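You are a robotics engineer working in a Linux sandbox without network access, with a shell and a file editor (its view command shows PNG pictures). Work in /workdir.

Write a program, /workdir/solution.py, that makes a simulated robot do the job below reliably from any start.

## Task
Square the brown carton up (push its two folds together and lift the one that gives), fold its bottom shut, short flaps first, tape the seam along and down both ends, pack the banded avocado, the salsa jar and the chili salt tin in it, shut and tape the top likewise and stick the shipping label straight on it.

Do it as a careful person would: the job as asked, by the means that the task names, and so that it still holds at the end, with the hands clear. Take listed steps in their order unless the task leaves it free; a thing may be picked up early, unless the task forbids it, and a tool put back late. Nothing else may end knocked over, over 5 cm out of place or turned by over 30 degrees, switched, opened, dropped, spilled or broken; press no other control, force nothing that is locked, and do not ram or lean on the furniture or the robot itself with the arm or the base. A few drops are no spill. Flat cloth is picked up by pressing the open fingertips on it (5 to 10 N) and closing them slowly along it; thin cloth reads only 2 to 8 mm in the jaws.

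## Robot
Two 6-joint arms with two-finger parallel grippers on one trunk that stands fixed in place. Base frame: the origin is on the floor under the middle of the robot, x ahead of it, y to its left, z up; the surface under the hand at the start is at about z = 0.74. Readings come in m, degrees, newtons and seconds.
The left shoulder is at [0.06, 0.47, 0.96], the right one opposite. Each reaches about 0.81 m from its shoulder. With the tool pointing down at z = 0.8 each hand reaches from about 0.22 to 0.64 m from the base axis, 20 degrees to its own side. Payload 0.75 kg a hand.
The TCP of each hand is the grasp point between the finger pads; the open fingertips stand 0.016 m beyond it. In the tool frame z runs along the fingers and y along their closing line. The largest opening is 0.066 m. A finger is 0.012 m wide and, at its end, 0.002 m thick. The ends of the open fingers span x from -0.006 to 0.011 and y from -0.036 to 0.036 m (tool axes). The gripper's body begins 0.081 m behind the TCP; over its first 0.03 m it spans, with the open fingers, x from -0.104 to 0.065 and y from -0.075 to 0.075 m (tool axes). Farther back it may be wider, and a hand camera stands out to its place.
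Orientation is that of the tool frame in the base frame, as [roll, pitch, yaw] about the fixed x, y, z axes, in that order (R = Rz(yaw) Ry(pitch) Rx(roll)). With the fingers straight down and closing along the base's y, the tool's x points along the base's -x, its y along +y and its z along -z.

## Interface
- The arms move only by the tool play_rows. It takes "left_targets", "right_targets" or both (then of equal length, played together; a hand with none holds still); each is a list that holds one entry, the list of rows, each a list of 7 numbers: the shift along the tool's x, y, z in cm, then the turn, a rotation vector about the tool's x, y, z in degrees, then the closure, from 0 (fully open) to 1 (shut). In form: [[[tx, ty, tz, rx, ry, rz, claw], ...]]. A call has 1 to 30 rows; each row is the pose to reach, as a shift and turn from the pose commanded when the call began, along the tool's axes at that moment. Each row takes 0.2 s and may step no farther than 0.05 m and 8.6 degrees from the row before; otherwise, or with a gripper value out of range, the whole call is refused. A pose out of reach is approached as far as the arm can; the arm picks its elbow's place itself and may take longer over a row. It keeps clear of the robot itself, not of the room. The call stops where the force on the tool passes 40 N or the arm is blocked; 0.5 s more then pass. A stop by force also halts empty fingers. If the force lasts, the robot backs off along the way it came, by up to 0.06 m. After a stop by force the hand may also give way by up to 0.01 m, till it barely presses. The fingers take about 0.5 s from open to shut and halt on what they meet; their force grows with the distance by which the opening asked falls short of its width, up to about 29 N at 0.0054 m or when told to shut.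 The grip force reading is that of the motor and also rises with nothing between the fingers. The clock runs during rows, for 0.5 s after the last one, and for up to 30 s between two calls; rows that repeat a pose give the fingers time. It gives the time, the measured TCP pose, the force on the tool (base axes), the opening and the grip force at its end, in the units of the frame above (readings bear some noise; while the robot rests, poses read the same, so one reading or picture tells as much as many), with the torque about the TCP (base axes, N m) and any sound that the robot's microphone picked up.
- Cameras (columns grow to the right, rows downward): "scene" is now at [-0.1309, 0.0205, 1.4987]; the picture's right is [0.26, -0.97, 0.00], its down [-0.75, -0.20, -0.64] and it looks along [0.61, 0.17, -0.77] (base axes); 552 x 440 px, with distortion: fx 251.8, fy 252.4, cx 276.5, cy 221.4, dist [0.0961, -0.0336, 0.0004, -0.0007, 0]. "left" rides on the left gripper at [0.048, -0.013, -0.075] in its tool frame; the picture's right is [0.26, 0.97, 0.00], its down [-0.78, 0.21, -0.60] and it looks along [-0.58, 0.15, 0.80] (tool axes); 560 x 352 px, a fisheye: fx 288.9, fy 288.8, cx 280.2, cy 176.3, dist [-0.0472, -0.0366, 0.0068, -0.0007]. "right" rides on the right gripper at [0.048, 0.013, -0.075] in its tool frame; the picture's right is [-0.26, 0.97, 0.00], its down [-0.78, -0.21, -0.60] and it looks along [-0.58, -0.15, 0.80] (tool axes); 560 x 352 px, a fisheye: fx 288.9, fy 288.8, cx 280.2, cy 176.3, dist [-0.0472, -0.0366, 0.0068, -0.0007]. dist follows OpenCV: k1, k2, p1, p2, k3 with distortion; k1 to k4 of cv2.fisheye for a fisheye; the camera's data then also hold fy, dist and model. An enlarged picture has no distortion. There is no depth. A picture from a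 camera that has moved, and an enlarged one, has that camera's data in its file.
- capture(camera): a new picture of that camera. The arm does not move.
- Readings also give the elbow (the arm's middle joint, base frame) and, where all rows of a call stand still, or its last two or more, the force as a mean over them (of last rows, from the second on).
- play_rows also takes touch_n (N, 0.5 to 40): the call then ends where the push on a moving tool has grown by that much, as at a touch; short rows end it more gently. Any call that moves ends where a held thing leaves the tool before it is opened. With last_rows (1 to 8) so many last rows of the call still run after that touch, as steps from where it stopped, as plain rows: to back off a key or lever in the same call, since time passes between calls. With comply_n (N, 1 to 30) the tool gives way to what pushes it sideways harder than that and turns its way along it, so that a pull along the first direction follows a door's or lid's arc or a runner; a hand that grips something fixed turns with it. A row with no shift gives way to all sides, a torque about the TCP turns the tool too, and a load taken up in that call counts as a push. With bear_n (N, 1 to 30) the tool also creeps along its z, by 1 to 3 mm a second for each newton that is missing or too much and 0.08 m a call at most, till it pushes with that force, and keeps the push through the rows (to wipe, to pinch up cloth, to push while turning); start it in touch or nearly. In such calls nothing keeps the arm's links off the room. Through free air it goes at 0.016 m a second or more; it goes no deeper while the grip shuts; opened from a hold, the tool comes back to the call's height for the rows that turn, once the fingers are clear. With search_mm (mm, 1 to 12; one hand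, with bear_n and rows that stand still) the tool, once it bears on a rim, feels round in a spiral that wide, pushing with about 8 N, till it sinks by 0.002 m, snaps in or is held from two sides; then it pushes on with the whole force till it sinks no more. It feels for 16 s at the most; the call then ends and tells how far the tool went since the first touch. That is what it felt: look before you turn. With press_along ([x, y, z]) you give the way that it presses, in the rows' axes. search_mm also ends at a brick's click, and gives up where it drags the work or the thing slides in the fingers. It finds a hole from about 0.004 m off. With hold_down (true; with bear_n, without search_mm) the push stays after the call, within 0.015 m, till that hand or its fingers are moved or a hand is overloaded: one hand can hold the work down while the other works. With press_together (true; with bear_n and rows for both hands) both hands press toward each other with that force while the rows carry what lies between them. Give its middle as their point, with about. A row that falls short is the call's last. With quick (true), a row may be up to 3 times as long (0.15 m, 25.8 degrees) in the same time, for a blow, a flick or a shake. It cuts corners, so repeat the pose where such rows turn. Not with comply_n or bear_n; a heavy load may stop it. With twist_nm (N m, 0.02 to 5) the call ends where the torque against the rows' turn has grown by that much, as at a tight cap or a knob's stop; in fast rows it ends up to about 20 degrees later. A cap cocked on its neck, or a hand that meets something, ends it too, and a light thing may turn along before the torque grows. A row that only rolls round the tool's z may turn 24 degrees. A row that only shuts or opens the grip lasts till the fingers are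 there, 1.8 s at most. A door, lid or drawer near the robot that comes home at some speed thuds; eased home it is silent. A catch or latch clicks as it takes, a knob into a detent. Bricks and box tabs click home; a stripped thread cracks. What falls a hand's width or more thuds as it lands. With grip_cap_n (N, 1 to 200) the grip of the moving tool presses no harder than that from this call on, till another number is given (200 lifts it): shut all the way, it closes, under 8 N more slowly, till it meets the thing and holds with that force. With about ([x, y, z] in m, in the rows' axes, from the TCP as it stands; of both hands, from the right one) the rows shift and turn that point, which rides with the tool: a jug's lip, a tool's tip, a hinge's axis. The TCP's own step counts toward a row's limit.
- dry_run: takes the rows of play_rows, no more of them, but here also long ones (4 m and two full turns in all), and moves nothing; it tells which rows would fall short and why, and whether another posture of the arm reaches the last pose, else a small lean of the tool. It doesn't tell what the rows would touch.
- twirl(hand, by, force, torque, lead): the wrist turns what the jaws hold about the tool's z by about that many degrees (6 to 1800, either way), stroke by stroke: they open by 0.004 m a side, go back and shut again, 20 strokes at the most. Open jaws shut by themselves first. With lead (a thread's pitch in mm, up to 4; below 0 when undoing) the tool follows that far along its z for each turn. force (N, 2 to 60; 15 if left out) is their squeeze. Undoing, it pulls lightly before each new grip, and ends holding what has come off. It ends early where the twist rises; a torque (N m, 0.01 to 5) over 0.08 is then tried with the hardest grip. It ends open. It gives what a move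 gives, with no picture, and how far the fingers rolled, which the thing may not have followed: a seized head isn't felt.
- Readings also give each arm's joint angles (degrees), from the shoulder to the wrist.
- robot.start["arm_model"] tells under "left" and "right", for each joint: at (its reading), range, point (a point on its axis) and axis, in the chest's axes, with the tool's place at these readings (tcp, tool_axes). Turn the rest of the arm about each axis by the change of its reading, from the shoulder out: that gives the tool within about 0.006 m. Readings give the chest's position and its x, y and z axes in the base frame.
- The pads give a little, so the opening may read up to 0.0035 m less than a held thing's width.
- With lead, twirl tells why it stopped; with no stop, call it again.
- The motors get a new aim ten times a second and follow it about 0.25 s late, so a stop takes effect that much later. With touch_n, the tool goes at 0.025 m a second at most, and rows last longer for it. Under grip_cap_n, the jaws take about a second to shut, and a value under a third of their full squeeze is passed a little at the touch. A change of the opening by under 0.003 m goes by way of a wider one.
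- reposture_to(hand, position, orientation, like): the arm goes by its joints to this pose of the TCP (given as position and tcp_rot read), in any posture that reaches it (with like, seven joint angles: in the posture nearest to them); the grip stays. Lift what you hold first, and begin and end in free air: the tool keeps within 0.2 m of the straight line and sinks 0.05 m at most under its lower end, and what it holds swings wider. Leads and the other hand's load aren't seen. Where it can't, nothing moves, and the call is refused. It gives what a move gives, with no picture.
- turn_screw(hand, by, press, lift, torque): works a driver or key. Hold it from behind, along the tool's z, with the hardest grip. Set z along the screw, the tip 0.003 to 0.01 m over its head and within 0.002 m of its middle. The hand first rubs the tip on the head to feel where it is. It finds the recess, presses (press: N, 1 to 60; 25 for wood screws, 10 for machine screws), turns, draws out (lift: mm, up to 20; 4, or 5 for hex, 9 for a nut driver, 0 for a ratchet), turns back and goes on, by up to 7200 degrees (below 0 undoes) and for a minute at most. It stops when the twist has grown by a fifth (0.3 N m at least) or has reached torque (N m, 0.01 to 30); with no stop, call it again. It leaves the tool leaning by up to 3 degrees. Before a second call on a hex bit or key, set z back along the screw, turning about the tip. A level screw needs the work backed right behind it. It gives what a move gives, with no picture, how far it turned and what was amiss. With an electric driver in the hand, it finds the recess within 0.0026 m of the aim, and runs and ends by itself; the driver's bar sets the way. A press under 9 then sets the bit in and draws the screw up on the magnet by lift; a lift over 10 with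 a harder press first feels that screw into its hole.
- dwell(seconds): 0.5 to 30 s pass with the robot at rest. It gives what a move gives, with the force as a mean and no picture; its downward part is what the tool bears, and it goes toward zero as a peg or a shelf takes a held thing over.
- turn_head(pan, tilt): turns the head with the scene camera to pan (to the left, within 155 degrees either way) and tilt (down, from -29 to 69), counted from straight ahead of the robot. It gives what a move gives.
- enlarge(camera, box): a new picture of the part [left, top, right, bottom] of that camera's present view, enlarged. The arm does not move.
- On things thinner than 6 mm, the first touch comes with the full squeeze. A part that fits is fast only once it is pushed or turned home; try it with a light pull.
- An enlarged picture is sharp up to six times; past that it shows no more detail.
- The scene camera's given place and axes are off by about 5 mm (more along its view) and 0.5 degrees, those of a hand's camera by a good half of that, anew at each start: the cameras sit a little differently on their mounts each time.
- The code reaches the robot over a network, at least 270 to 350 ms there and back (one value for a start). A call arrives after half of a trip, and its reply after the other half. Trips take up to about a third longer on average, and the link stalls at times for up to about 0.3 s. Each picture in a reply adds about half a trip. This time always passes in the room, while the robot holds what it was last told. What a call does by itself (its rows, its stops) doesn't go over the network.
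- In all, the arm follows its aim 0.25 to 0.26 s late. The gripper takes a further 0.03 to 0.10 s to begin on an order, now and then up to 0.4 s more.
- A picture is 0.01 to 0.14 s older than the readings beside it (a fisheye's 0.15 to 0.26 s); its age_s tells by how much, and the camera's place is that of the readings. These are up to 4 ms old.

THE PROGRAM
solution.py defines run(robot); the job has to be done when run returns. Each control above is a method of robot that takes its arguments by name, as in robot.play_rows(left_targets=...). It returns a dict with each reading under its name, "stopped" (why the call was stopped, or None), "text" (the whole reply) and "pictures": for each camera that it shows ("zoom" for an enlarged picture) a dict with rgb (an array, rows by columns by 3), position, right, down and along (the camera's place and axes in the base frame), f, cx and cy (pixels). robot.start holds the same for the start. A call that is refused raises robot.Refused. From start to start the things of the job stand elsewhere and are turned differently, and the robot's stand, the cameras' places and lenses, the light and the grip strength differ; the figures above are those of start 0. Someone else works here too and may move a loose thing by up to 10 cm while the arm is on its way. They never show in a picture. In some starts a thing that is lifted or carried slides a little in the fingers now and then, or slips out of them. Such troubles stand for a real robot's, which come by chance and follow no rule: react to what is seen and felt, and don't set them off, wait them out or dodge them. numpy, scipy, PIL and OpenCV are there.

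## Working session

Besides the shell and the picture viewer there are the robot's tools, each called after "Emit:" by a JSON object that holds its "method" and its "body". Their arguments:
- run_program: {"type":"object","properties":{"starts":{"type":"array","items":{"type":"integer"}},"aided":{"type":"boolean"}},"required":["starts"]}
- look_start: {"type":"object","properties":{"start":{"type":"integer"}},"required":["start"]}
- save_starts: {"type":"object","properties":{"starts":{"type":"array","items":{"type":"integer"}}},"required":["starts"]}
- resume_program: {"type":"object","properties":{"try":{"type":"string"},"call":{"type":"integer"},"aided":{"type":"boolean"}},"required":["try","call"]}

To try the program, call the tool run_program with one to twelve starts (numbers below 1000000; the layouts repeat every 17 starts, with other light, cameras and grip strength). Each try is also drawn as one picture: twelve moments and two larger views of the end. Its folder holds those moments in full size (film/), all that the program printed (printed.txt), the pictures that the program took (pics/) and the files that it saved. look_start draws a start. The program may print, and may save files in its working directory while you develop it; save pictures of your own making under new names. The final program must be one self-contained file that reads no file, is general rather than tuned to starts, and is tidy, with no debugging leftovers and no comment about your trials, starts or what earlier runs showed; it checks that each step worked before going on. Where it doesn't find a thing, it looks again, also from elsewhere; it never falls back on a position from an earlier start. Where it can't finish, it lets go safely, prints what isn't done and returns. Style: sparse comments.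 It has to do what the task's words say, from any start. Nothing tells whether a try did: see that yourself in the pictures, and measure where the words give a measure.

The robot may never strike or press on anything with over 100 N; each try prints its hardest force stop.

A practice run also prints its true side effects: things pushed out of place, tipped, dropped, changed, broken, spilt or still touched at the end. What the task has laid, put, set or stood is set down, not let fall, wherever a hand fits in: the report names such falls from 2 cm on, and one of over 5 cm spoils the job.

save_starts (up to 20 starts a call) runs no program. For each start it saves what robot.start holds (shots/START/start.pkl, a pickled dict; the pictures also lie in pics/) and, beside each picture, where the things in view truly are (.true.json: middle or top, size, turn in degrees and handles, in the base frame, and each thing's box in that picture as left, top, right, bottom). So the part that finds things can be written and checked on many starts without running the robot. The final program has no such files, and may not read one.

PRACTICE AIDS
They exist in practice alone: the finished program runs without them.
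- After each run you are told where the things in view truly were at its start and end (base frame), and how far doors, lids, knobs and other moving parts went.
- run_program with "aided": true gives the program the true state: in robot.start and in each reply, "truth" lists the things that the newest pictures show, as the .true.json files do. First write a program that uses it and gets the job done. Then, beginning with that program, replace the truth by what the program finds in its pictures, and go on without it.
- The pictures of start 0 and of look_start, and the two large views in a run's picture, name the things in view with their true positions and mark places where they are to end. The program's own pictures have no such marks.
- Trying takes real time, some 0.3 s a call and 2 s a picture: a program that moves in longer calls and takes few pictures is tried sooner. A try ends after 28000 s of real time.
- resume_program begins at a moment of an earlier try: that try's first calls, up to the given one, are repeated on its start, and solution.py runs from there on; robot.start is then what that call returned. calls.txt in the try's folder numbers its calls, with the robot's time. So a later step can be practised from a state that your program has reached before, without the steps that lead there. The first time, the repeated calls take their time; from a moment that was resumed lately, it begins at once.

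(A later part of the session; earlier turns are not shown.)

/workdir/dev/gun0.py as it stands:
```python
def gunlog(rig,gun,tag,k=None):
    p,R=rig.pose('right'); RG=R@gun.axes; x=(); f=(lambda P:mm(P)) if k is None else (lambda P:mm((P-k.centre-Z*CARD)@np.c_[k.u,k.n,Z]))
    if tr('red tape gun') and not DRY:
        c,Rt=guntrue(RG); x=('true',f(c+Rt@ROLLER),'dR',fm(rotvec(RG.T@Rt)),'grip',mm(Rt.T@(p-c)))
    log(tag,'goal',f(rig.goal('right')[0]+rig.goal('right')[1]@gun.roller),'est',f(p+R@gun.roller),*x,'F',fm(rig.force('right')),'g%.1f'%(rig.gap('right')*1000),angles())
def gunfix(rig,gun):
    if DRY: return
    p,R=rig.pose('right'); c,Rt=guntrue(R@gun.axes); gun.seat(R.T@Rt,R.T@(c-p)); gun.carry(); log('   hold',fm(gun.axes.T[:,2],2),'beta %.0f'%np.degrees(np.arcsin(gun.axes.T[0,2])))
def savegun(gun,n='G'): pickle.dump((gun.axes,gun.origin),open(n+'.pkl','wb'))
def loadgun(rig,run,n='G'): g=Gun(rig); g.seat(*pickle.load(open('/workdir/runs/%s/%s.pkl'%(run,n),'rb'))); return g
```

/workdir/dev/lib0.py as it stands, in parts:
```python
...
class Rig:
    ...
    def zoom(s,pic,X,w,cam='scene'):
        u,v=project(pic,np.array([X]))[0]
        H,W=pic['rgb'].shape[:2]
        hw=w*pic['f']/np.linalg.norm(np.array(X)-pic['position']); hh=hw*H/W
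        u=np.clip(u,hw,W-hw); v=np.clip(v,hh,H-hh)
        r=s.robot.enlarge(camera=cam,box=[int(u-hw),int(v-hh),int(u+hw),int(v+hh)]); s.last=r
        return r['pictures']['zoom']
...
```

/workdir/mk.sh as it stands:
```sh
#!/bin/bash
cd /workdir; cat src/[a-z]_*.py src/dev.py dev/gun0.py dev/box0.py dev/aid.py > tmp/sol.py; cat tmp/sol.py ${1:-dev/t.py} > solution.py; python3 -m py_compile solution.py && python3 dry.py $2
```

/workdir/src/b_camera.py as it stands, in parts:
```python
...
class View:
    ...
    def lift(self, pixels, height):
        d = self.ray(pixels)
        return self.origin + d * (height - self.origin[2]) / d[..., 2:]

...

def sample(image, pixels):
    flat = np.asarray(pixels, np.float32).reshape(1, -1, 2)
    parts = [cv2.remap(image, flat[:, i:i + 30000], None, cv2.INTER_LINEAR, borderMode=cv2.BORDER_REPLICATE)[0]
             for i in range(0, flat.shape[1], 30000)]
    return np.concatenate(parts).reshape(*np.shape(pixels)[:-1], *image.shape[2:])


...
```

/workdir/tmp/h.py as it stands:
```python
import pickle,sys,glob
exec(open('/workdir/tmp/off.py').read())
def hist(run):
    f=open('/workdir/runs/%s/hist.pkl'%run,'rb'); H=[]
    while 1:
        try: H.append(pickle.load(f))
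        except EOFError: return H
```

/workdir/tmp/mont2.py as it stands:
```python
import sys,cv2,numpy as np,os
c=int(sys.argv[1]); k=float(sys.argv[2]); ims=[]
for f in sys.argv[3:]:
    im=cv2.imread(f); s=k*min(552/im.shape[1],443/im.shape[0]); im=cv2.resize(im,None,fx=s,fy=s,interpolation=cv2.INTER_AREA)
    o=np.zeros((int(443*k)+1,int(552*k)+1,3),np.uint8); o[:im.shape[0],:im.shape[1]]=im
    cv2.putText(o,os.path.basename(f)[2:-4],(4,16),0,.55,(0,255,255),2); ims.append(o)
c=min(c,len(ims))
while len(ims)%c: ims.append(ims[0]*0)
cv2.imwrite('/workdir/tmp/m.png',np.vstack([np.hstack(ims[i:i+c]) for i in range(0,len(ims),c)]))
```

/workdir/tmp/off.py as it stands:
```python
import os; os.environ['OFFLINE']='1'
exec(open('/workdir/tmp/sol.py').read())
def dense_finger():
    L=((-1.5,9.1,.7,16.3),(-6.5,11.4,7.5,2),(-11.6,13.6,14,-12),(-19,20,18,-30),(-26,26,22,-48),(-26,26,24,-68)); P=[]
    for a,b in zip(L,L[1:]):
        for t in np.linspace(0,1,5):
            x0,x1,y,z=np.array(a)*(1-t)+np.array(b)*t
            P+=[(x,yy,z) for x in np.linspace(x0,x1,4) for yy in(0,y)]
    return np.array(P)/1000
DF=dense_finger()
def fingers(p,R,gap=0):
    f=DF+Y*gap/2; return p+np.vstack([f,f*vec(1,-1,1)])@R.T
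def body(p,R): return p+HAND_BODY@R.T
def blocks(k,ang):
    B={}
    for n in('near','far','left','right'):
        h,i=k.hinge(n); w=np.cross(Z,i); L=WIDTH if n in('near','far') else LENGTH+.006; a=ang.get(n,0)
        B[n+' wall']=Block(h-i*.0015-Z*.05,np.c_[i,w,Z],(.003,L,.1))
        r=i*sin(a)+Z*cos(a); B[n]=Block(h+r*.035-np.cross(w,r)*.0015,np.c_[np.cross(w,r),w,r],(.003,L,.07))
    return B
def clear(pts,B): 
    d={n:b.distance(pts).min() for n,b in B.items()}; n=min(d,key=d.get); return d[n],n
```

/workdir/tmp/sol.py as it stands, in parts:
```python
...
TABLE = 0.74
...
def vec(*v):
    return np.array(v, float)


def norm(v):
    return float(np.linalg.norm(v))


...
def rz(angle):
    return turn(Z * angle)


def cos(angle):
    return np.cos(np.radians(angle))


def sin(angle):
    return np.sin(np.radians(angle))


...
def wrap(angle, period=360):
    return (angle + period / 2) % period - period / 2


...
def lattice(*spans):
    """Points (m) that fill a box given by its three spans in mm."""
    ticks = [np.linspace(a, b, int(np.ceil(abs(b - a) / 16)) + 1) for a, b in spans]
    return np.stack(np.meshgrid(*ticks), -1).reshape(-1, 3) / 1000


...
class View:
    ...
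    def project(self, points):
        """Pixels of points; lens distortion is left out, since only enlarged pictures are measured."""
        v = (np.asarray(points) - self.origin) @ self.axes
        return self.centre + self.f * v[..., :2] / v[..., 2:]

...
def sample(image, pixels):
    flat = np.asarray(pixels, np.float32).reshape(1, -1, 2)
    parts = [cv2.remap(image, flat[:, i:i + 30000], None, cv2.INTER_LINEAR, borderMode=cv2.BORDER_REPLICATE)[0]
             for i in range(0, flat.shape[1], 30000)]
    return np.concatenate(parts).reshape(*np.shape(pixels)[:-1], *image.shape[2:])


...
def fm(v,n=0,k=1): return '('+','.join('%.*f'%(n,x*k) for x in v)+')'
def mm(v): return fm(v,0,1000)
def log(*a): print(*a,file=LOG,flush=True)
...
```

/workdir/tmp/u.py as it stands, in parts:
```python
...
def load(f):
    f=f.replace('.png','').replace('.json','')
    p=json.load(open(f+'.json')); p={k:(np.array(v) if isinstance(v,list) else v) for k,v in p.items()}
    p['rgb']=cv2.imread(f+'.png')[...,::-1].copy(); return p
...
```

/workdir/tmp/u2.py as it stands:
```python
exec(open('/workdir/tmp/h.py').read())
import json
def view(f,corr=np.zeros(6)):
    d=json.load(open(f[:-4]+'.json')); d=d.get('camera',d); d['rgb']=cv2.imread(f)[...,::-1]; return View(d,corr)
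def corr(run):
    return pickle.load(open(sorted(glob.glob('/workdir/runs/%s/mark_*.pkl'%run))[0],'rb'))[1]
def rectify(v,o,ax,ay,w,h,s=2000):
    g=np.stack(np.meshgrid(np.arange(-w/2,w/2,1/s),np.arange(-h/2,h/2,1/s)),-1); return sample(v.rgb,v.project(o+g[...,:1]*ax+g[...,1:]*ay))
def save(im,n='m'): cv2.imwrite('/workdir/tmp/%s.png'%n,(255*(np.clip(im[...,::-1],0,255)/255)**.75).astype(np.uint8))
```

View /workdir/tmp/m.png

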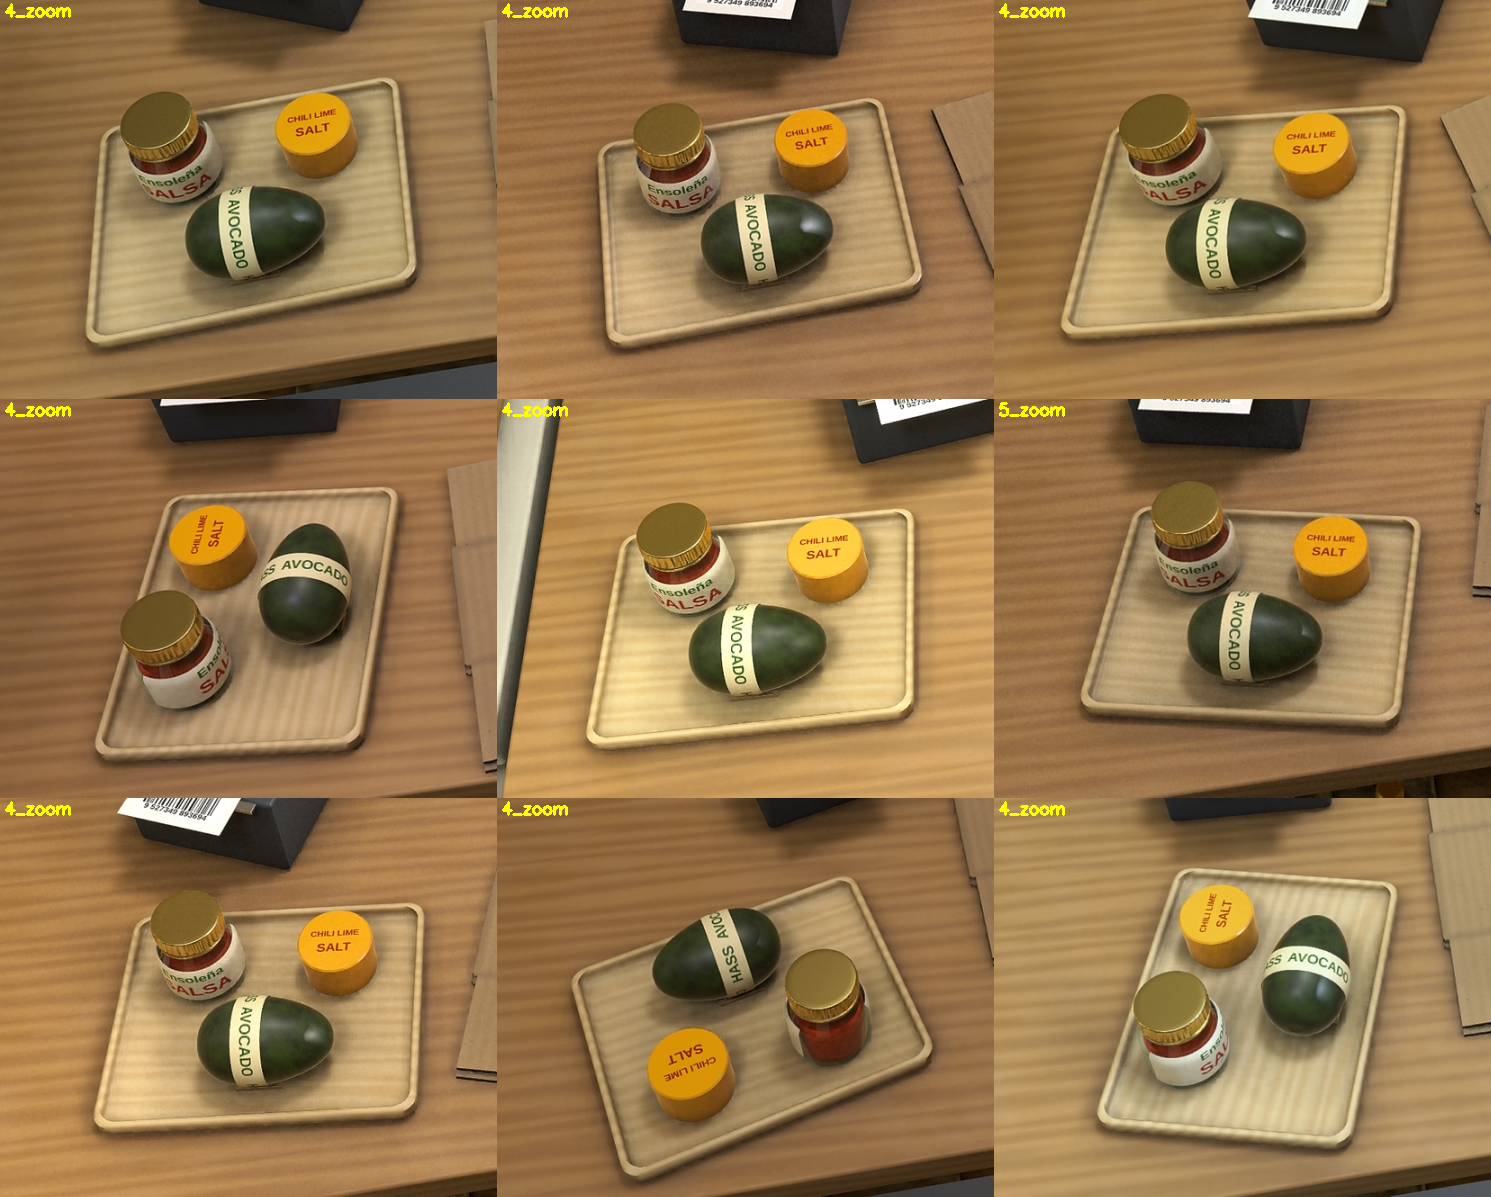

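```bash
cd /workdir; python3 tmp/mont2.py 3 0.95 $(for s in 17 19 21 22 24; do ls runs/063_start$s/pics/*zoom.png | sed -n 19p; done) $(for s in 20; do ls runs/063_start$s/pics/*zoom.png | sed -n '18p;22p;23p;24p'; done)
```

```text
(no output)
```

View /workdir/tmp/m.png

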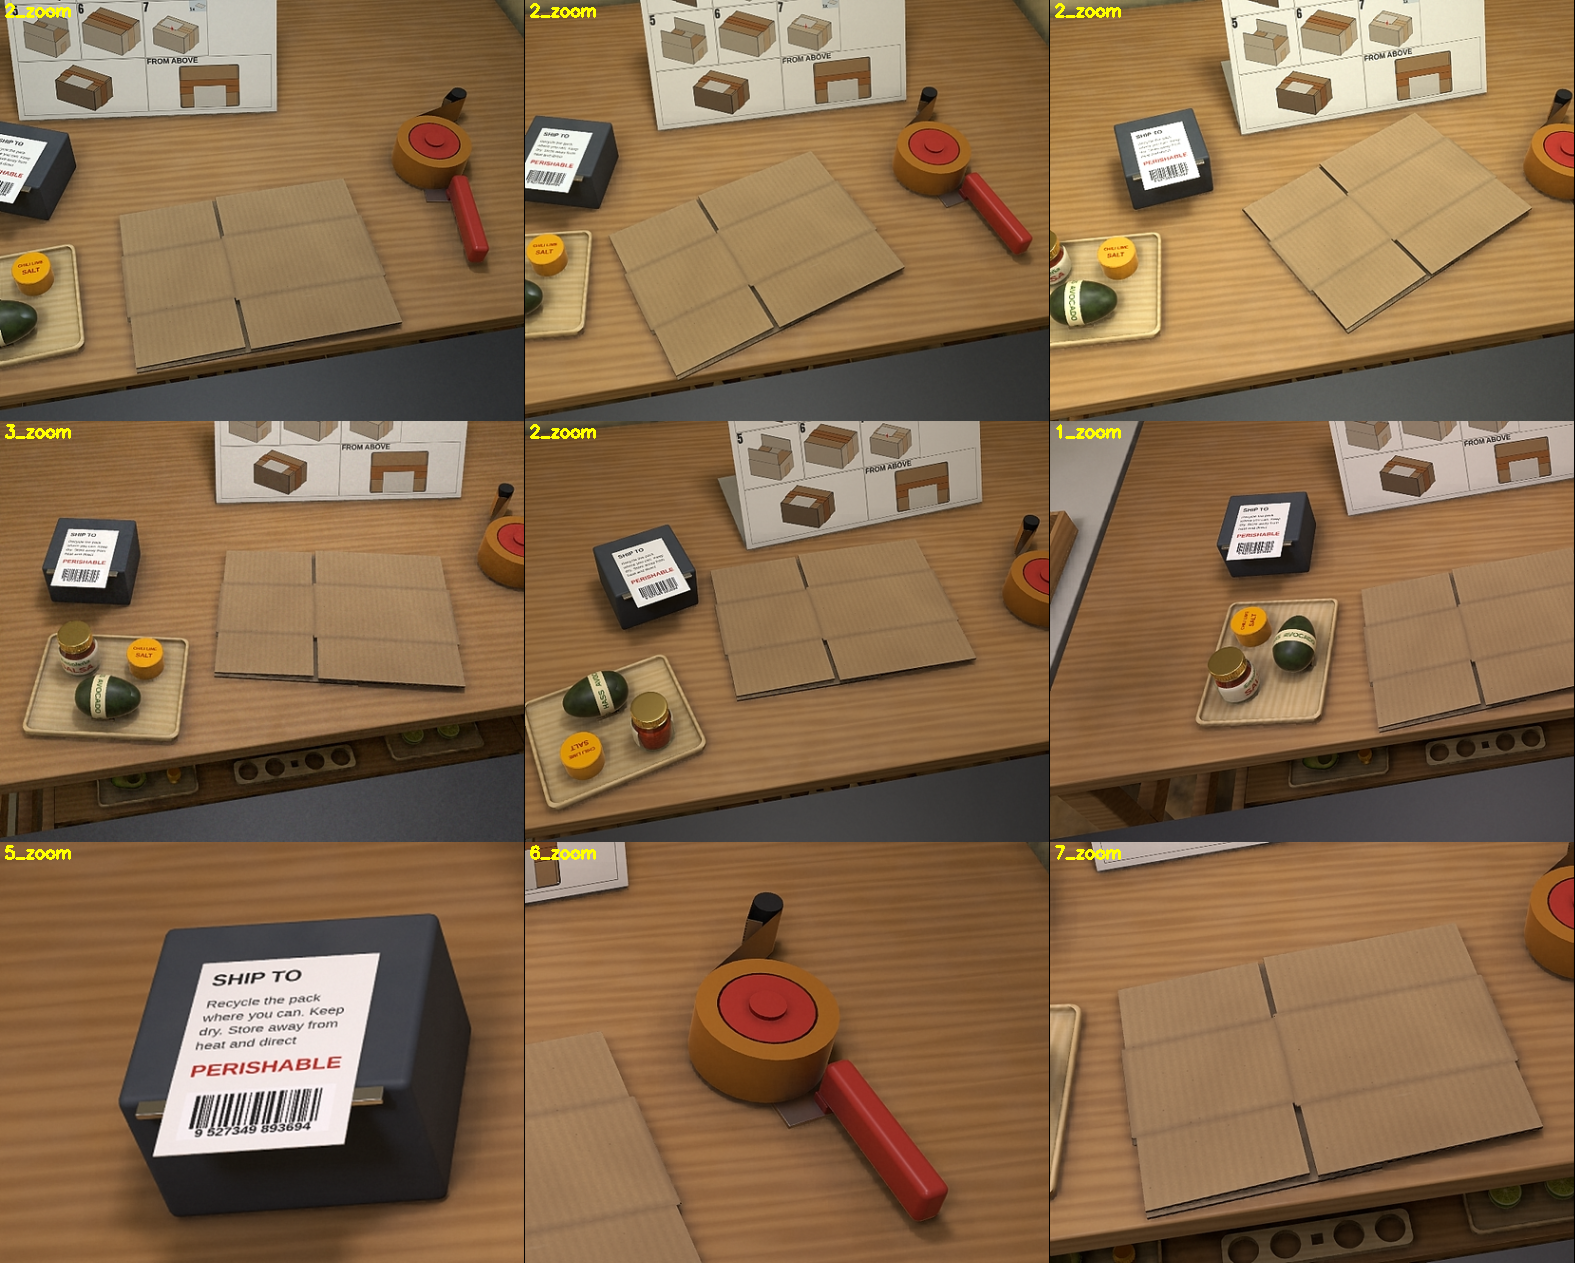

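```bash
cd /workdir; cat > tmp/data.py <<'E'
exec(open('/workdir/tmp/u2.py').read())
def truth(s):
    T={}
    for f in glob.glob('/workdir/shots/%d/pics/*.true.json'%(s%17)): T.update({t['name']:t for t in json.load(open(f))['things']})
    for d in ('030_start%d'%(s%17),'063_start%d'%(s%17+17)):
        for f in glob.glob('/workdir/runs/%s/mark_*.pkl'%d): T={**pickle.load(open(f,'rb'))[5],**T} if len(pickle.load(open(f,'rb')))>5 else T
    G={5:(.497,-.593,16),6:(.447,-.459,16),7:(.427,-.574,16)}
    if s%17 in G: g=G[s%17]; T['red tape gun']=dict(centre=[g[0],g[1],.769],yaw=g[2])
    if 'brown carton' not in T and 'brown carton inside' in T:
        t=T['brown carton inside']; T['brown carton']=dict(centre=vec(*t['top'][:2],.742)+rz(t['yaw'])[:,1]*.045,yaw=t['yaw'])
    return T
def pics(s,c=True):
    d='063_start%d'%s; F=sorted(glob.glob('/workdir/runs/%s/pics/*zoom.png'%d))[17:]; k=corr(d) if c else np.zeros(6)
    return dict(zip(('L','M','R','tray','label','gun','flat'),[view(f,k) for f in F]))
E
cat > tmp/c1.py <<'E'
exec(open('/workdir/tmp/data.py').read())
def feat(rgb):
    l=np.log(rgb+8); return np.stack([l.mean(-1),l[...,0]-l[...,1],l[...,1]-l[...,2]],-1)
for s in range(17,26):
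    T=truth(s); P=pics(s); g=lambda n:vec(*T[n]['centre'])
    def at(v,p): return np.median(feat(sample(P[v].rgb,P[v].project(p+lattice((-8,8),(-8,8),(0,0))*.7))),0)
    tab=np.median(feat(sample(P['M'].rgb,P['M'].project(vec(.45,-.2,.74)+lattice((-130,150),(-250,250),(0,0))))),0)
    tab=at('R',g('red tape gun')*vec(1,1,0)+vec(-.03,-.1,.74))
    G=rz(T['red tape gun']['yaw'])
    o=dict(card=at('M',g('brown carton')+rz(T['brown carton']['yaw'])[:,0]*.12),tray=at('tray',g('goods tray')+rz(T['goods tray']['yaw'])@vec(-.07,-.05,0)),tin=at('tray',g('chili salt tin')+Z*.016+rz(T['goods tray']['yaw'])@vec(0,-.012,0)),lid=at('tray',g('salsa jar')+Z*.033),avo=at('tray',g('banded avocado')+Z*.02+rz(T['goods tray']['yaw'])@vec(.015,0,0)),
     red=at('R',g('red tape gun')+G@vec(.0335,.0075,.029)),roll=at('R',g('red tape gun')+G@vec(.0335,.055,.025)),lab=at('label',g('shipping label')+rz(T['shipping label']['yaw'])@vec(.025,.045,0)))
    print(s,'tab',fm(tab,0,100),*[n+fm(v-tab,0,100) for n,v in o.items()])
E
python3 tmp/c1.py
```

```text
17 tab (457,27,46) card(27,-10,-14) tray(56,-15,-15) tin(-15,8,141) lid(-28,-10,27) avo(-29,-38,-22) red(-97,127,-36) roll(-12,13,46) lab(94,-29,-44)
18 tab (460,33,50) card(22,-9,-16) tray(54,-17,-19) tin(-13,7,109) lid(-15,-10,24) avo(-24,-37,-30) red(-25,77,-30) roll(-8,12,46) lab(75,-31,-46)
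19 tab (464,29,51) card(26,-11,-14) tray(51,-16,-17) tin(9,4,118) lid(-31,-7,33) avo(-22,-37,-27) red(-26,78,-30) roll(-7,12,42) lab(88,-31,-48)
20 tab (461,34,46) card(22,-10,-15) tray(46,-16,-15) tin(-18,4,171) lid(-28,-10,26) avo(-63,-39,2) red(-27,76,-29) roll(-6,12,36) lab(87,-29,-44)
21 tab (479,27,53) card(30,-9,-17) tray(58,-17,-19) tin(29,-7,56) lid(-32,-6,32) avo(-42,-35,-14) red(-25,78,-29) roll(-12,14,46) lab(71,-27,-46)
22 tab (461,31,44) card(29,-10,-13) tray(52,-17,-17) tin(1,6,132) lid(-14,-10,29) avo(-36,-38,-27) red(-24,75,-26) roll(-25,14,56) lab(93,-29,-41)
23 tab (473,31,46) card(16,-9,-11) tray(50,-14,-11) tin(3,3,117) lid(-27,-8,32) avo(-35,-37,-16) red(-30,77,-29) roll(-17,13,43) lab(67,-27,-40)
24 tab (446,33,51) card(32,-10,-15) tray(61,-17,-17) tin(-11,4,185) lid(13,-12,16) avo(-46,-39,-7) red(-22,77,-29) roll(-4,13,37) lab(97,-30,-46)
25 tab (475,24,43) card(25,-10,-13) tray(49,-16,-16) tin(21,3,68) lid(-10,-10,23) avo(-54,-38,0) red(-24,74,-30) roll(-6,12,38) lab(70,-28,-43)
```

```bash
cd /workdir; cat > tmp/c2.py <<'E'
exec(open('/workdir/tmp/data.py').read())
def feat(rgb):
    l=np.log(cv2.GaussianBlur(rgb,(0,0),1)+8); return np.stack([l.mean(-1),l[...,0]-l[...,1],l[...,1]-l[...,2]],-1)
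rows=[]
def row(v,tab):
    f=feat(v.rgb)-tab
    return np.hstack([cv2.resize(cv2.applyColorMap(np.clip(128+f[...,i]*k,0,255).astype(np.uint8),cv2.COLORMAP_TURBO),(400,320),interpolation=cv2.INTER_AREA) for i,k in enumerate((100,320,160))])
for s,n in((21,'tray'),(24,'tray'),(23,'M')):
    P=pics(s); S=feat(sample(P['M'].rgb,P['M'].project(vec(.45,-.2,.74)+lattice((-130,150),(-250,250),(0,0))))[None])[0]
    w=S[:,1]+S[:,2]; tab=np.median(S[w>np.median(w)],0); print(tab); rows.append(row(P[n],tab))
v=view(sorted(glob.glob('/workdir/runs/061_start0/pics/*zoom.png'))[-2]); rows.append(row(v,vec(4.6,.30,.47)))
cv2.imwrite('tmp/m.png',np.vstack(rows))
E
python3 tmp/c2.py
```

```text
[4.998  0.2389 0.4518]
[4.69   0.2746 0.3948]
[4.8465 0.2923 0.4347]
```

View /workdir/tmp/m.png

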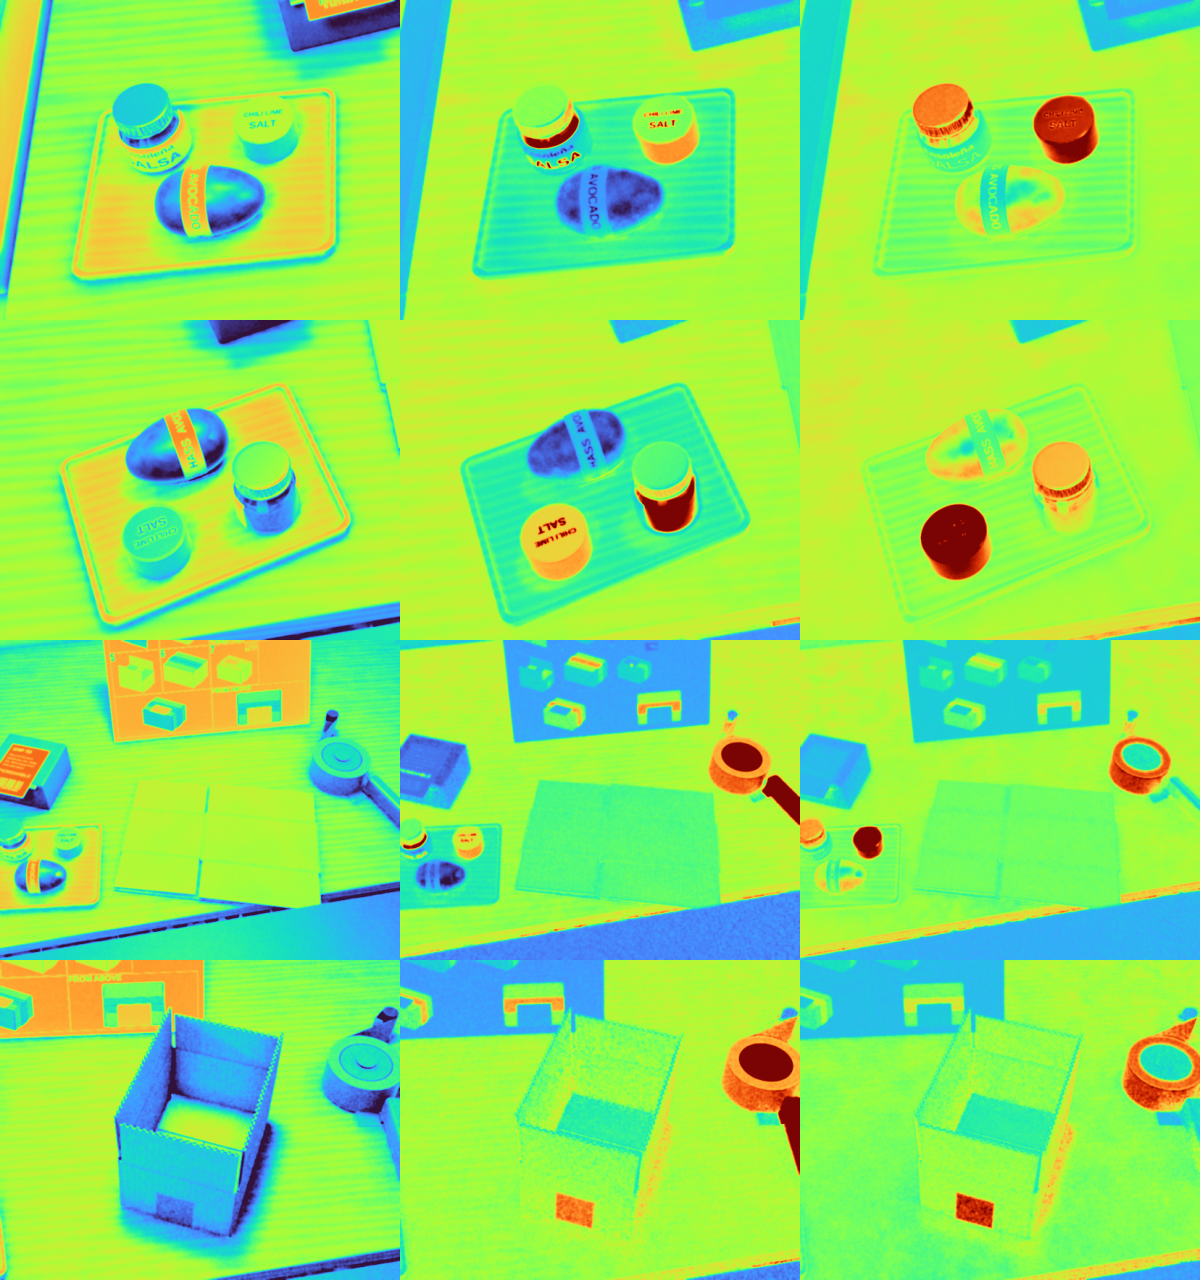

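```bash
cd /workdir; python3 - <<'E'
s=open('src/b_camera.py').read()
s=s.replace('''def sample(image, pixels):
    flat = np.asarray(pixels, np.float32).reshape(1, -1, 2)
    parts = [cv2.remap(image, flat[:, i:i + 30000], None, cv2.INTER_LINEAR, borderMode=cv2.BORDER_REPLICATE)[0]
''','''def sample(image, pixels, border=cv2.BORDER_REPLICATE):
    flat = np.asarray(pixels, np.float32).reshape(1, -1, 2)
    parts = [cv2.remap(image, flat[:, i:i + 30000], None, cv2.INTER_LINEAR, borderMode=border)[0]
''')
open('src/b_camera.py','w').write(s)
E
cat > src/d_sight.py <<'E'


# ---------------------------------------------------------------- finding things by their colours

# Bounds of brightness, red over green and green over blue, as logarithms relative to the table's wood.
TONES = {'card': ((-0.1, 0.44), (-0.135, -0.05), (-0.26, -0.04)),
         'tray': ((0.25, 0.9), (-0.22, -0.125), (-0.3, -0.04)),
         'yellow': ((-0.9, 0.8), (-0.2, 0.26), (0.45, 4)),
         'gold': ((-0.8, 0.4), (-0.18, 0), (0.08, 0.7)),
         'peel': ((-3, -0.2), (-0.8, -0.23), (-0.36, 0.7)),
         'red': ((-2, 0.4), (0.45, 3), (-0.7, -0.05)),
         'tape': ((-1.6, 0.3), (0.05, 0.35), (0.2, 1.1)),
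         'white': ((0.35, 2), (-0.42, -0.19), (-0.62, -0.28)),
         'slate': ((-3, 0), (-0.8, -0.24), (-1, -0.4)),
         'shade': ((-3, -0.05), (-0.3, 0.2), (-0.4, 0.3))}


def tones(rgb):
    level = np.log(cv2.GaussianBlur(rgb, (0, 0), 0.8) + 8)
    return np.stack([level.mean(-1), level[..., 0] - level[..., 1], level[..., 1] - level[..., 2]], -1)


def wood_tone(view):
    """The table is the most strongly coloured of the large surfaces in front of the robot."""
    seen = sample(tones(view.rgb), view.project(lattice((300, 620), (-620, 320), (740, 740))))
    colour = seen[:, 1] + seen[:, 2]
    low, high = np.percentile(colour, (60, 88))
    return np.median(seen[(colour > low) & (colour < high)], 0)


def likeness(view, wood, name):
    low, high = np.array(TONES[name]).T + wood
    tone = tones(view.rgb)
    return np.clip(np.minimum(tone - low, high - tone) / vec(0.2, 0.04, 0.08) + 0.5, 0, 1).min(-1).astype(np.float32)


def cuboid(*spans):
    return np.stack(np.meshgrid(*spans), -1).reshape(-1, 3) / 1000


def drum(radius, heights, x=0, y=0):
    return np.array([(x + radius * cos(a), y + radius * sin(a), z) for a in range(0, 360, 15) for z in heights]) / 1000


class Thing:
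    """Something that lies on the table, made of convex parts (corners, tone, weight) about its place."""

    def __init__(self, name, height, parts, period=360):
        self.name, self.height, self.parts, self.period = name, height, parts, period
        self.radius = max(np.linalg.norm(corners, axis=1).max() for corners, _, _ in parts)
        self.place, self.yaw, self.score = None, 0, 0

    def match(self, view, wood, near, reach, yaws, pitch):
        """Tries every place within reach of near and every yaw; the parts must show and stand out from round them."""
        near, rim = vec(near[0], near[1], self.height), max(2, int(0.008 / pitch))
        half = int(1.2 * self.radius / pitch) + rim + 2
        ticks = np.arange(-half - int(reach / pitch), half + int(reach / pitch) + 1) * pitch
        pixels = view.project(near + np.stack(np.meshgrid(ticks, ticks, 0.0), -1)[:, :, 0])
        plans = {tone: sample(likeness(view, wood, tone), pixels, cv2.BORDER_CONSTANT) for _, tone, _ in self.parts}
        self.score = -1
        for yaw in yaws:
            total = 0
            for corners, tone, weight in self.parts:
                outline = (view.lift(view.project(near + corners @ rz(yaw).T), self.height) - near)[:, :2] / pitch + half
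                inside = np.zeros((2 * half + 1,) * 2, np.uint8)
                cv2.fillConvexPoly(inside, cv2.convexHull(np.int32(outline * 16)), 255, cv2.LINE_AA, 4)
                ring = cv2.dilate(inside, cv2.getStructuringElement(cv2.MORPH_ELLIPSE, (2 * rim + 1,) * 2)) - inside
                kernel = np.float32(inside / inside.sum() - 0.7 * ring / ring.sum())
                total = total + weight * cv2.matchTemplate(plans[tone], kernel, cv2.TM_CCORR)
            _, score, _, (i, j) = cv2.minMaxLoc(total)
            if score > self.score:
                self.score, self.yaw, self.place = score, wrap(yaw), near + vec(ticks[i + half], ticks[j + half], 0)

    def search(self, view, wood, near, reach):
        self.match(view, wood, near, reach, np.arange(0, self.period, min(15, 1 / self.radius)), self.radius / 30 + 0.001)

    def refine(self, view, wood):
        for reach, steps in ((0.012, np.arange(-12, 13, 3)), (0.004, np.arange(-2, 2.1, 0.5))):
            self.match(view, wood, self.place, reach, self.yaw + (steps if self.period > 1 else vec(0)),
                       min(0.001, self.radius / 80))


def egg(first, last):
    """A slice of the avocado, whose widest section is at x = 0."""
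    rings = [(x, 27 * np.sqrt(max(0, 1 - (x / (47 if x > 0 else 36)) ** 2))) for x in np.linspace(first, last, 9)]
    return np.array([(x, r * cos(a), r * sin(a)) for x, r in rings for a in range(0, 360, 20)]) / 1000


TRAY_FLOOR, LABEL_HEIGHT = TABLE + 0.005, TABLE + 0.075


def known_things():
    return {thing.name: thing for thing in (
        Thing('flat carton', TABLE + 0.01, [(cuboid((-170, 170), (-120, 120), (0,)), 'card', 0.85)]
              + [(cuboid((-33, -26), (52 * s, 118 * s), (0,)), 'shade', 0.075) for s in (-1, 1)]),
        Thing('tray', TABLE + 0.013, [(cuboid((-100, 100), (-80, 80), (-8, 0)), 'tray', 1)], 180),
        Thing('avocado', TRAY_FLOOR + 0.027, [(egg(-36, -8), 'peel', 0.45), (egg(8, 47), 'peel', 0.55)]),
        Thing('jar', TRAY_FLOOR + 0.066, [(drum(22, (-11, 0)), 'gold', 1)], 1),
        Thing('tin', TRAY_FLOOR + 0.032, [(drum(24, (-32, 0)), 'yellow', 1)], 1),
        Thing('label', LABEL_HEIGHT, [(cuboid((-57, 57), (-38, 38), (0,)), 'white', 0.7),
                                      (cuboid((-31, 82), (-60, 60), (-70, 0)), 'slate', 0.3)]),
        Thing('tape gun', TABLE + 0.029, [(cuboid((-153, -33), (-28.5, -6.5), (-18, 18)), 'red', 0.45),
                                          (drum(36, (25,), 33.5, 7.5), 'red', 0.35),
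                                          (drum(55, (-24, 24), 33.5, 7.5), 'tape', 0.2)]))}
E
./mk.sh >/dev/null 2>&1; cat > tmp/c3.py <<'E'
exec(open('/workdir/tmp/data.py').read())
import time
N={'flat carton':('M','flat','brown carton',.15),'tray':('L','tray','goods tray',.2),'avocado':('L','tray','banded avocado',.25),'jar':('L','tray','salsa jar',.25),'tin':('L','tray','chili salt tin',.25),'label':('L','label','shipping label',.2),'tape gun':('R','gun','red tape gun',.2)}
C={'L':vec(.45,.17),'M':vec(.45,-.17),'R':vec(.45,-.48)}
for s in range(17,26):
    T=truth(s); P=pics(s,False); t0=time.time()
    wide=view(sorted(glob.glob('/workdir/runs/063_start%d/pics/*zoom.png'%s))[16]); wood=wood_tone(wide); o=[]
    for n,th in known_things().items():
        a,b,tn,r=N[n]; th.search(P[a],wood,C[a],r); s0=th.score; th.refine(P.get(b,P[a]),wood)
        c=vec(*T[tn]['centre']); y=T[tn]['yaw']
        if n=='flat carton': c=c+rz(y)[:,0]*.07
        if n=='avocado': c=c-rz(y)[:,0]*.0055
        if n=='label': y+=90
        o.append('%s%s%+.0f %.2f/%.2f'%(n[:3],mm((th.place-c)[:2]),wrap(th.yaw-y,th.period),s0,th.score))
    print(s,fm(wood,0,100),*o,'%.1fs'%(time.time()-t0))
E
python3 tmp/c3.py
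```

```text
17 (465,26,44) fla(8,-1)+0 0.78/0.80 tra(11,0)-0 0.34/0.38 avo(10,2)+2 0.56/0.66 jar(9,-1)+0 0.77/0.77 tin(11,-0)+0 0.77/0.84 lab(12,-1)+0 0.64/0.68 tap(9,-2)-0 0.63/0.74 3.8s
18 (473,32,46) fla(4,-3)-0 0.78/0.88 tra(1,-5)-0 0.26/0.30 avo(3,-4)+2 0.55/0.71 jar(0,-5)+0 0.79/0.81 tin(3,-4)+0 0.72/0.80 lab(-0,-5)-1 0.60/0.68 tap(4,1)-1 0.64/0.74 3.8s
19 (468,28,49) fla(4,2)-0 0.74/0.82 tra(-0,-1)+0 0.32/0.35 avo(1,3)+8 0.47/0.56 jar(-1,-0)+0 0.75/0.75 tin(1,0)+0 0.78/0.85 lab(0,1)+0 0.63/0.69 tap(5,7)-0 0.63/0.73 2.7s
20 (459,33,44) fla(-2,-5)-1 0.73/0.83 tra(-0,-5)+0 0.35/0.39 avo(-2,-4)-2 0.42/0.49 jar(-2,-5)+0 0.76/0.79 tin(1,-5)+0 0.80/0.82 lab(-0,-7)-1 0.63/0.71 tap(-5,-1)-1 0.66/0.78 3.2s
21 (493,26,49) fla(-2,-11)+0 0.81/0.83 tra(-6,-9)+1 0.17/0.20 avo(-7,-6)+8 0.52/0.65 jar(-8,-8)+0 0.68/0.73 tin(-6,-7)+0 0.75/0.85 lab(-5,-7)+0 0.58/0.63 tap(5,-12)-1 0.69/0.76 3.7s
22 (474,29,41) fla(5,-12)+0 0.79/0.79 tra(4,-9)-0 0.24/0.28 avo(4,-6)+6 0.52/0.67 jar(10,-7)+0 0.73/0.74 tin(4,-9)+0 0.76/0.86 lab(4,-9)+0 0.61/0.66 tap(6,-15)-1 0.60/0.67 3.8s
23 (475,31,48) fla(2,-11)-0 0.77/0.83 tra(2,-11)+1 0.31/0.35 avo(-1,-8)+8 0.48/0.61 jar(-1,-11)+0 0.78/0.77 tin(1,-11)+0 0.76/0.85 lab(-1,-11)-0 0.64/0.67 tap(5,-9)-0 0.64/0.73 3.2s
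24 (463,31,47) fla(-1,-1)+0 0.81/0.86 tra(1,2)+0 0.25/0.30 avo(-0,1)-2 0.60/0.74 jar(-3,0)+0 0.72/0.79 tin(-2,1)+0 0.72/0.85 lab(-1,1)+0 0.62/0.69 tap(2,-1)-0 0.65/0.74 2.7s
25 (490,22,42) fla(14,-8)+0 0.80/0.86 tra(13,-8)+1 0.19/0.23 avo(11,-7)-0 0.40/0.49 jar(10,-8)+0 0.71/0.81 tin(13,-7)+0 0.70/0.83 lab(13,-8)+0 0.58/0.63 tap(15,-7)-1 0.66/0.75 2.6s
```

```bash
cd /workdir; cat > tmp/c4.py <<'E'
exec(open('/workdir/tmp/data.py').read())
rows=[]
for s in (17,20,21,22,24,25):
    P=pics(s,False); wood=wood_tone(view(sorted(glob.glob('/workdir/runs/063_start%d/pics/*zoom.png'%s))[16])); v=P['tray']
    im=np.stack([likeness(v,wood,n) for n in('tray','peel','gold')],-1)*vec(160,255,255)+likeness(v,wood,'yellow')[...,None]*vec(0,200,200)
    rows.append(cv2.resize(np.clip(im,0,255).astype(np.uint8)[60:410,70:490],None,fx=.9,fy=.9))
cv2.imwrite('tmp/m.png',np.vstack([np.hstack(rows[:3]),np.hstack(rows[3:])]))
E
python3 tmp/c4.py
```

```text
(no output)
```

View /workdir/tmp/m.png

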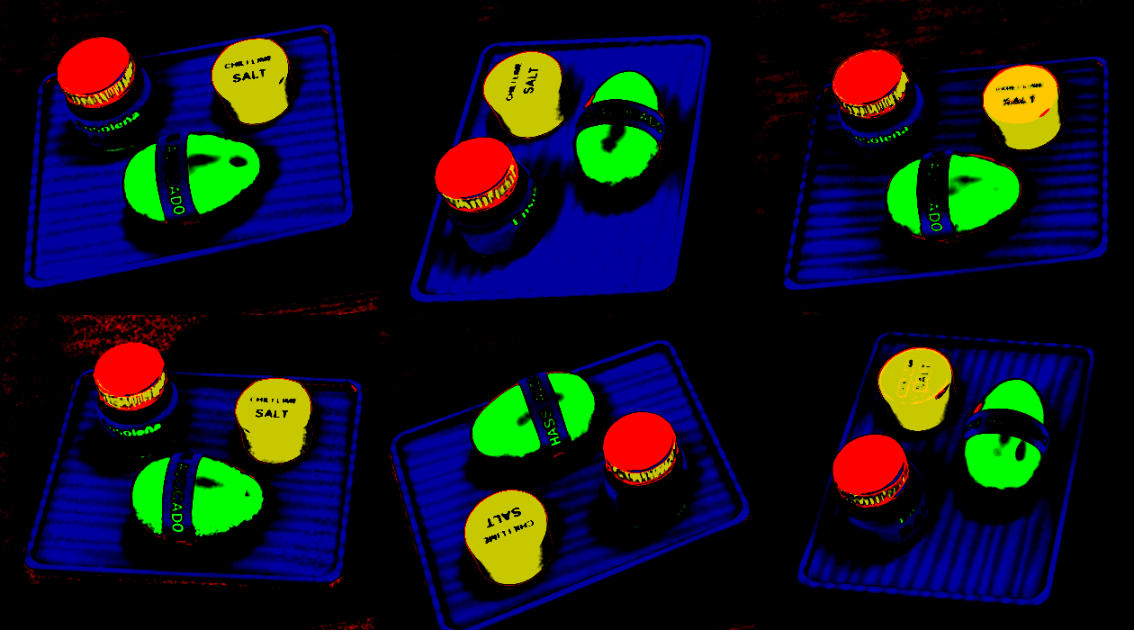

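```bash
cd /workdir; python3 - <<'E'
s=open('src/d_sight.py').read()
s=s.replace("'tray': ((0.25, 0.9), (-0.22, -0.125), (-0.3, -0.04))","'tray': ((-0.2, 0.9), (-0.25, -0.11), (-0.32, 0))")
s=s.replace("'gold': ((-0.8, 0.4), (-0.18, 0), (0.08, 0.7))","'gold': ((-0.8, 0.4), (-0.2, -0.02), (0.08, 0.5))").replace("(-0.2, 0.26), (0.45, 4)","(-0.2, 0.3), (0.42, 4)")
s=s.replace("[(egg(-36, -8), 'peel', 0.45), (egg(8, 47), 'peel', 0.55)]","[(egg(), 'peel', 1.2), (cuboid((-6, 6), (-14, 14), (25,)), 'peel', -0.15)]")
s=s.replace("[(drum(22, (-11, 0)), 'gold', 1)]","[(drum(21.5, (0,)), 'gold', 1), (drum(22, (-32,)), 'yellow', -0.5)]")
s=s.replace('''def egg(first, last):
    """A slice of the avocado, whose widest section is at x = 0."""
    rings = [(x, 27 * np.sqrt(max(0, 1 - (x / (47 if x > 0 else 36)) ** 2))) for x in np.linspace(first, last, 9)]
''','''def egg():
    """The avocado, with its widest section at x = 0."""
    rings = [((47 if a < 90 else 36) * cos(a), 27 * sin(a)) for a in range(0, 181, 15)]
''')
open('src/d_sight.py','w').write(s)
E
./mk.sh >/dev/null 2>&1; python3 tmp/c3.py | cut -d' ' -f1,5-12
```

```text
17 tra(10,0)-1 0.54/0.58 avo(10,2)-1 0.62/0.75 jar(10,0)+0 0.80/0.85 tin(11,-0)+0 0.79/0.86
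18 tra(2,-5)-0 0.51/0.55 avo(3,-4)-4 0.60/0.72 jar(1,-5)+0 0.79/0.84 tin(3,-4)+0 0.74/0.82
19 tra(1,0)+0 0.52/0.55 avo(2,1)-3 0.58/0.70 jar(-2,0)+0 0.77/0.83 tin(1,0)+0 0.80/0.86
20 tra(-1,-5)+0 0.54/0.57 avo(-0,-4)+2 0.63/0.72 jar(-1,-5)+0 0.80/0.85 tin(1,-5)+0 0.82/0.85
21 tra(-7,-9)+1 0.38/0.40 avo(-5,-8)-3 0.62/0.75 jar(-8,-8)+0 0.70/0.82 tin(-6,-7)+0 0.77/0.87
22 tra(4,-9)-0 0.50/0.53 avo(4,-7)-1 0.66/0.77 jar(3,-8)+0 0.80/0.82 tin(4,-9)+0 0.77/0.88
23 tra(1,-11)+1 0.51/0.55 avo(0,-10)-3 0.59/0.72 jar(-1,-10)+0 0.80/0.85 tin(1,-11)+0 0.77/0.87
24 tra(-0,2)+0 0.49/0.53 avo(-0,1)+3 0.63/0.76 jar(-3,0)+0 0.82/0.85 tin(-2,1)+0 0.74/0.87
25 tra(12,-8)+0 0.46/0.49 avo(12,-8)+4 0.59/0.72 jar(10,-8)+0 0.83/0.88 tin(13,-7)+0 0.73/0.85
```

```bash
cd /workdir; cat tmp/h.py | head; python3 - <<'E'
exec(open('/workdir/tmp/data.py').read())
H=hist('061_start0') if 'hist' in globals() else None
print(len(H),[(h[0],'truth' in h[2]) for h in H[:12]])
print(open('/workdir/runs/061_start0/calls.txt').read().split('\n')[266:272]); print(sorted(os.listdir('/workdir/runs/061_start0/pics'))[:10]); print(open(sorted(glob.glob('/workdir/runs/061_start0/pics/*zoom.json'))[0]).read()[:600])
E
```

```text
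import pickle,sys,glob
exec(open('/workdir/tmp/off.py').read())
def hist(run):
    f=open('/workdir/runs/%s/hist.pkl'%run,'rb'); H=[]
    while 1:
        try: H.append(pickle.load(f))
        except EOFError: return H
36 [('play_rows', True), ('play_rows', True), ('play_rows', True), ('play_rows', True), ('play_rows', True), ('play_rows', True), ('play_rows', True), ('play_rows', True), ('play_rows', True), ('play_rows', True), ('play_rows', True), ('play_rows', True)]
['267 503.9 s enlarge', '268 505.2 s play_rows', '269 510.4 s play_rows', '270 511.8 s play_rows', '271 513.6 s play_rows', '272 514.7 s play_rows']
['317_zoom.json', '317_zoom.png', '318_zoom.json', '318_zoom.png', '332_zoom.json', '332_zoom.png', '333_right.json', '333_right.png', '335_zoom.json', '335_zoom.png']
{"position": [-0.127, -0.0141, 1.5023], "right": [-0.1747, -0.9846, 0.0], "down": [-0.7314, 0.1298, -0.6695], "along": [0.6592, -0.1169, -0.7428], "f": 628.9, "cx": 232.8, "cy": 214.0, "age_s": 0.038}
```

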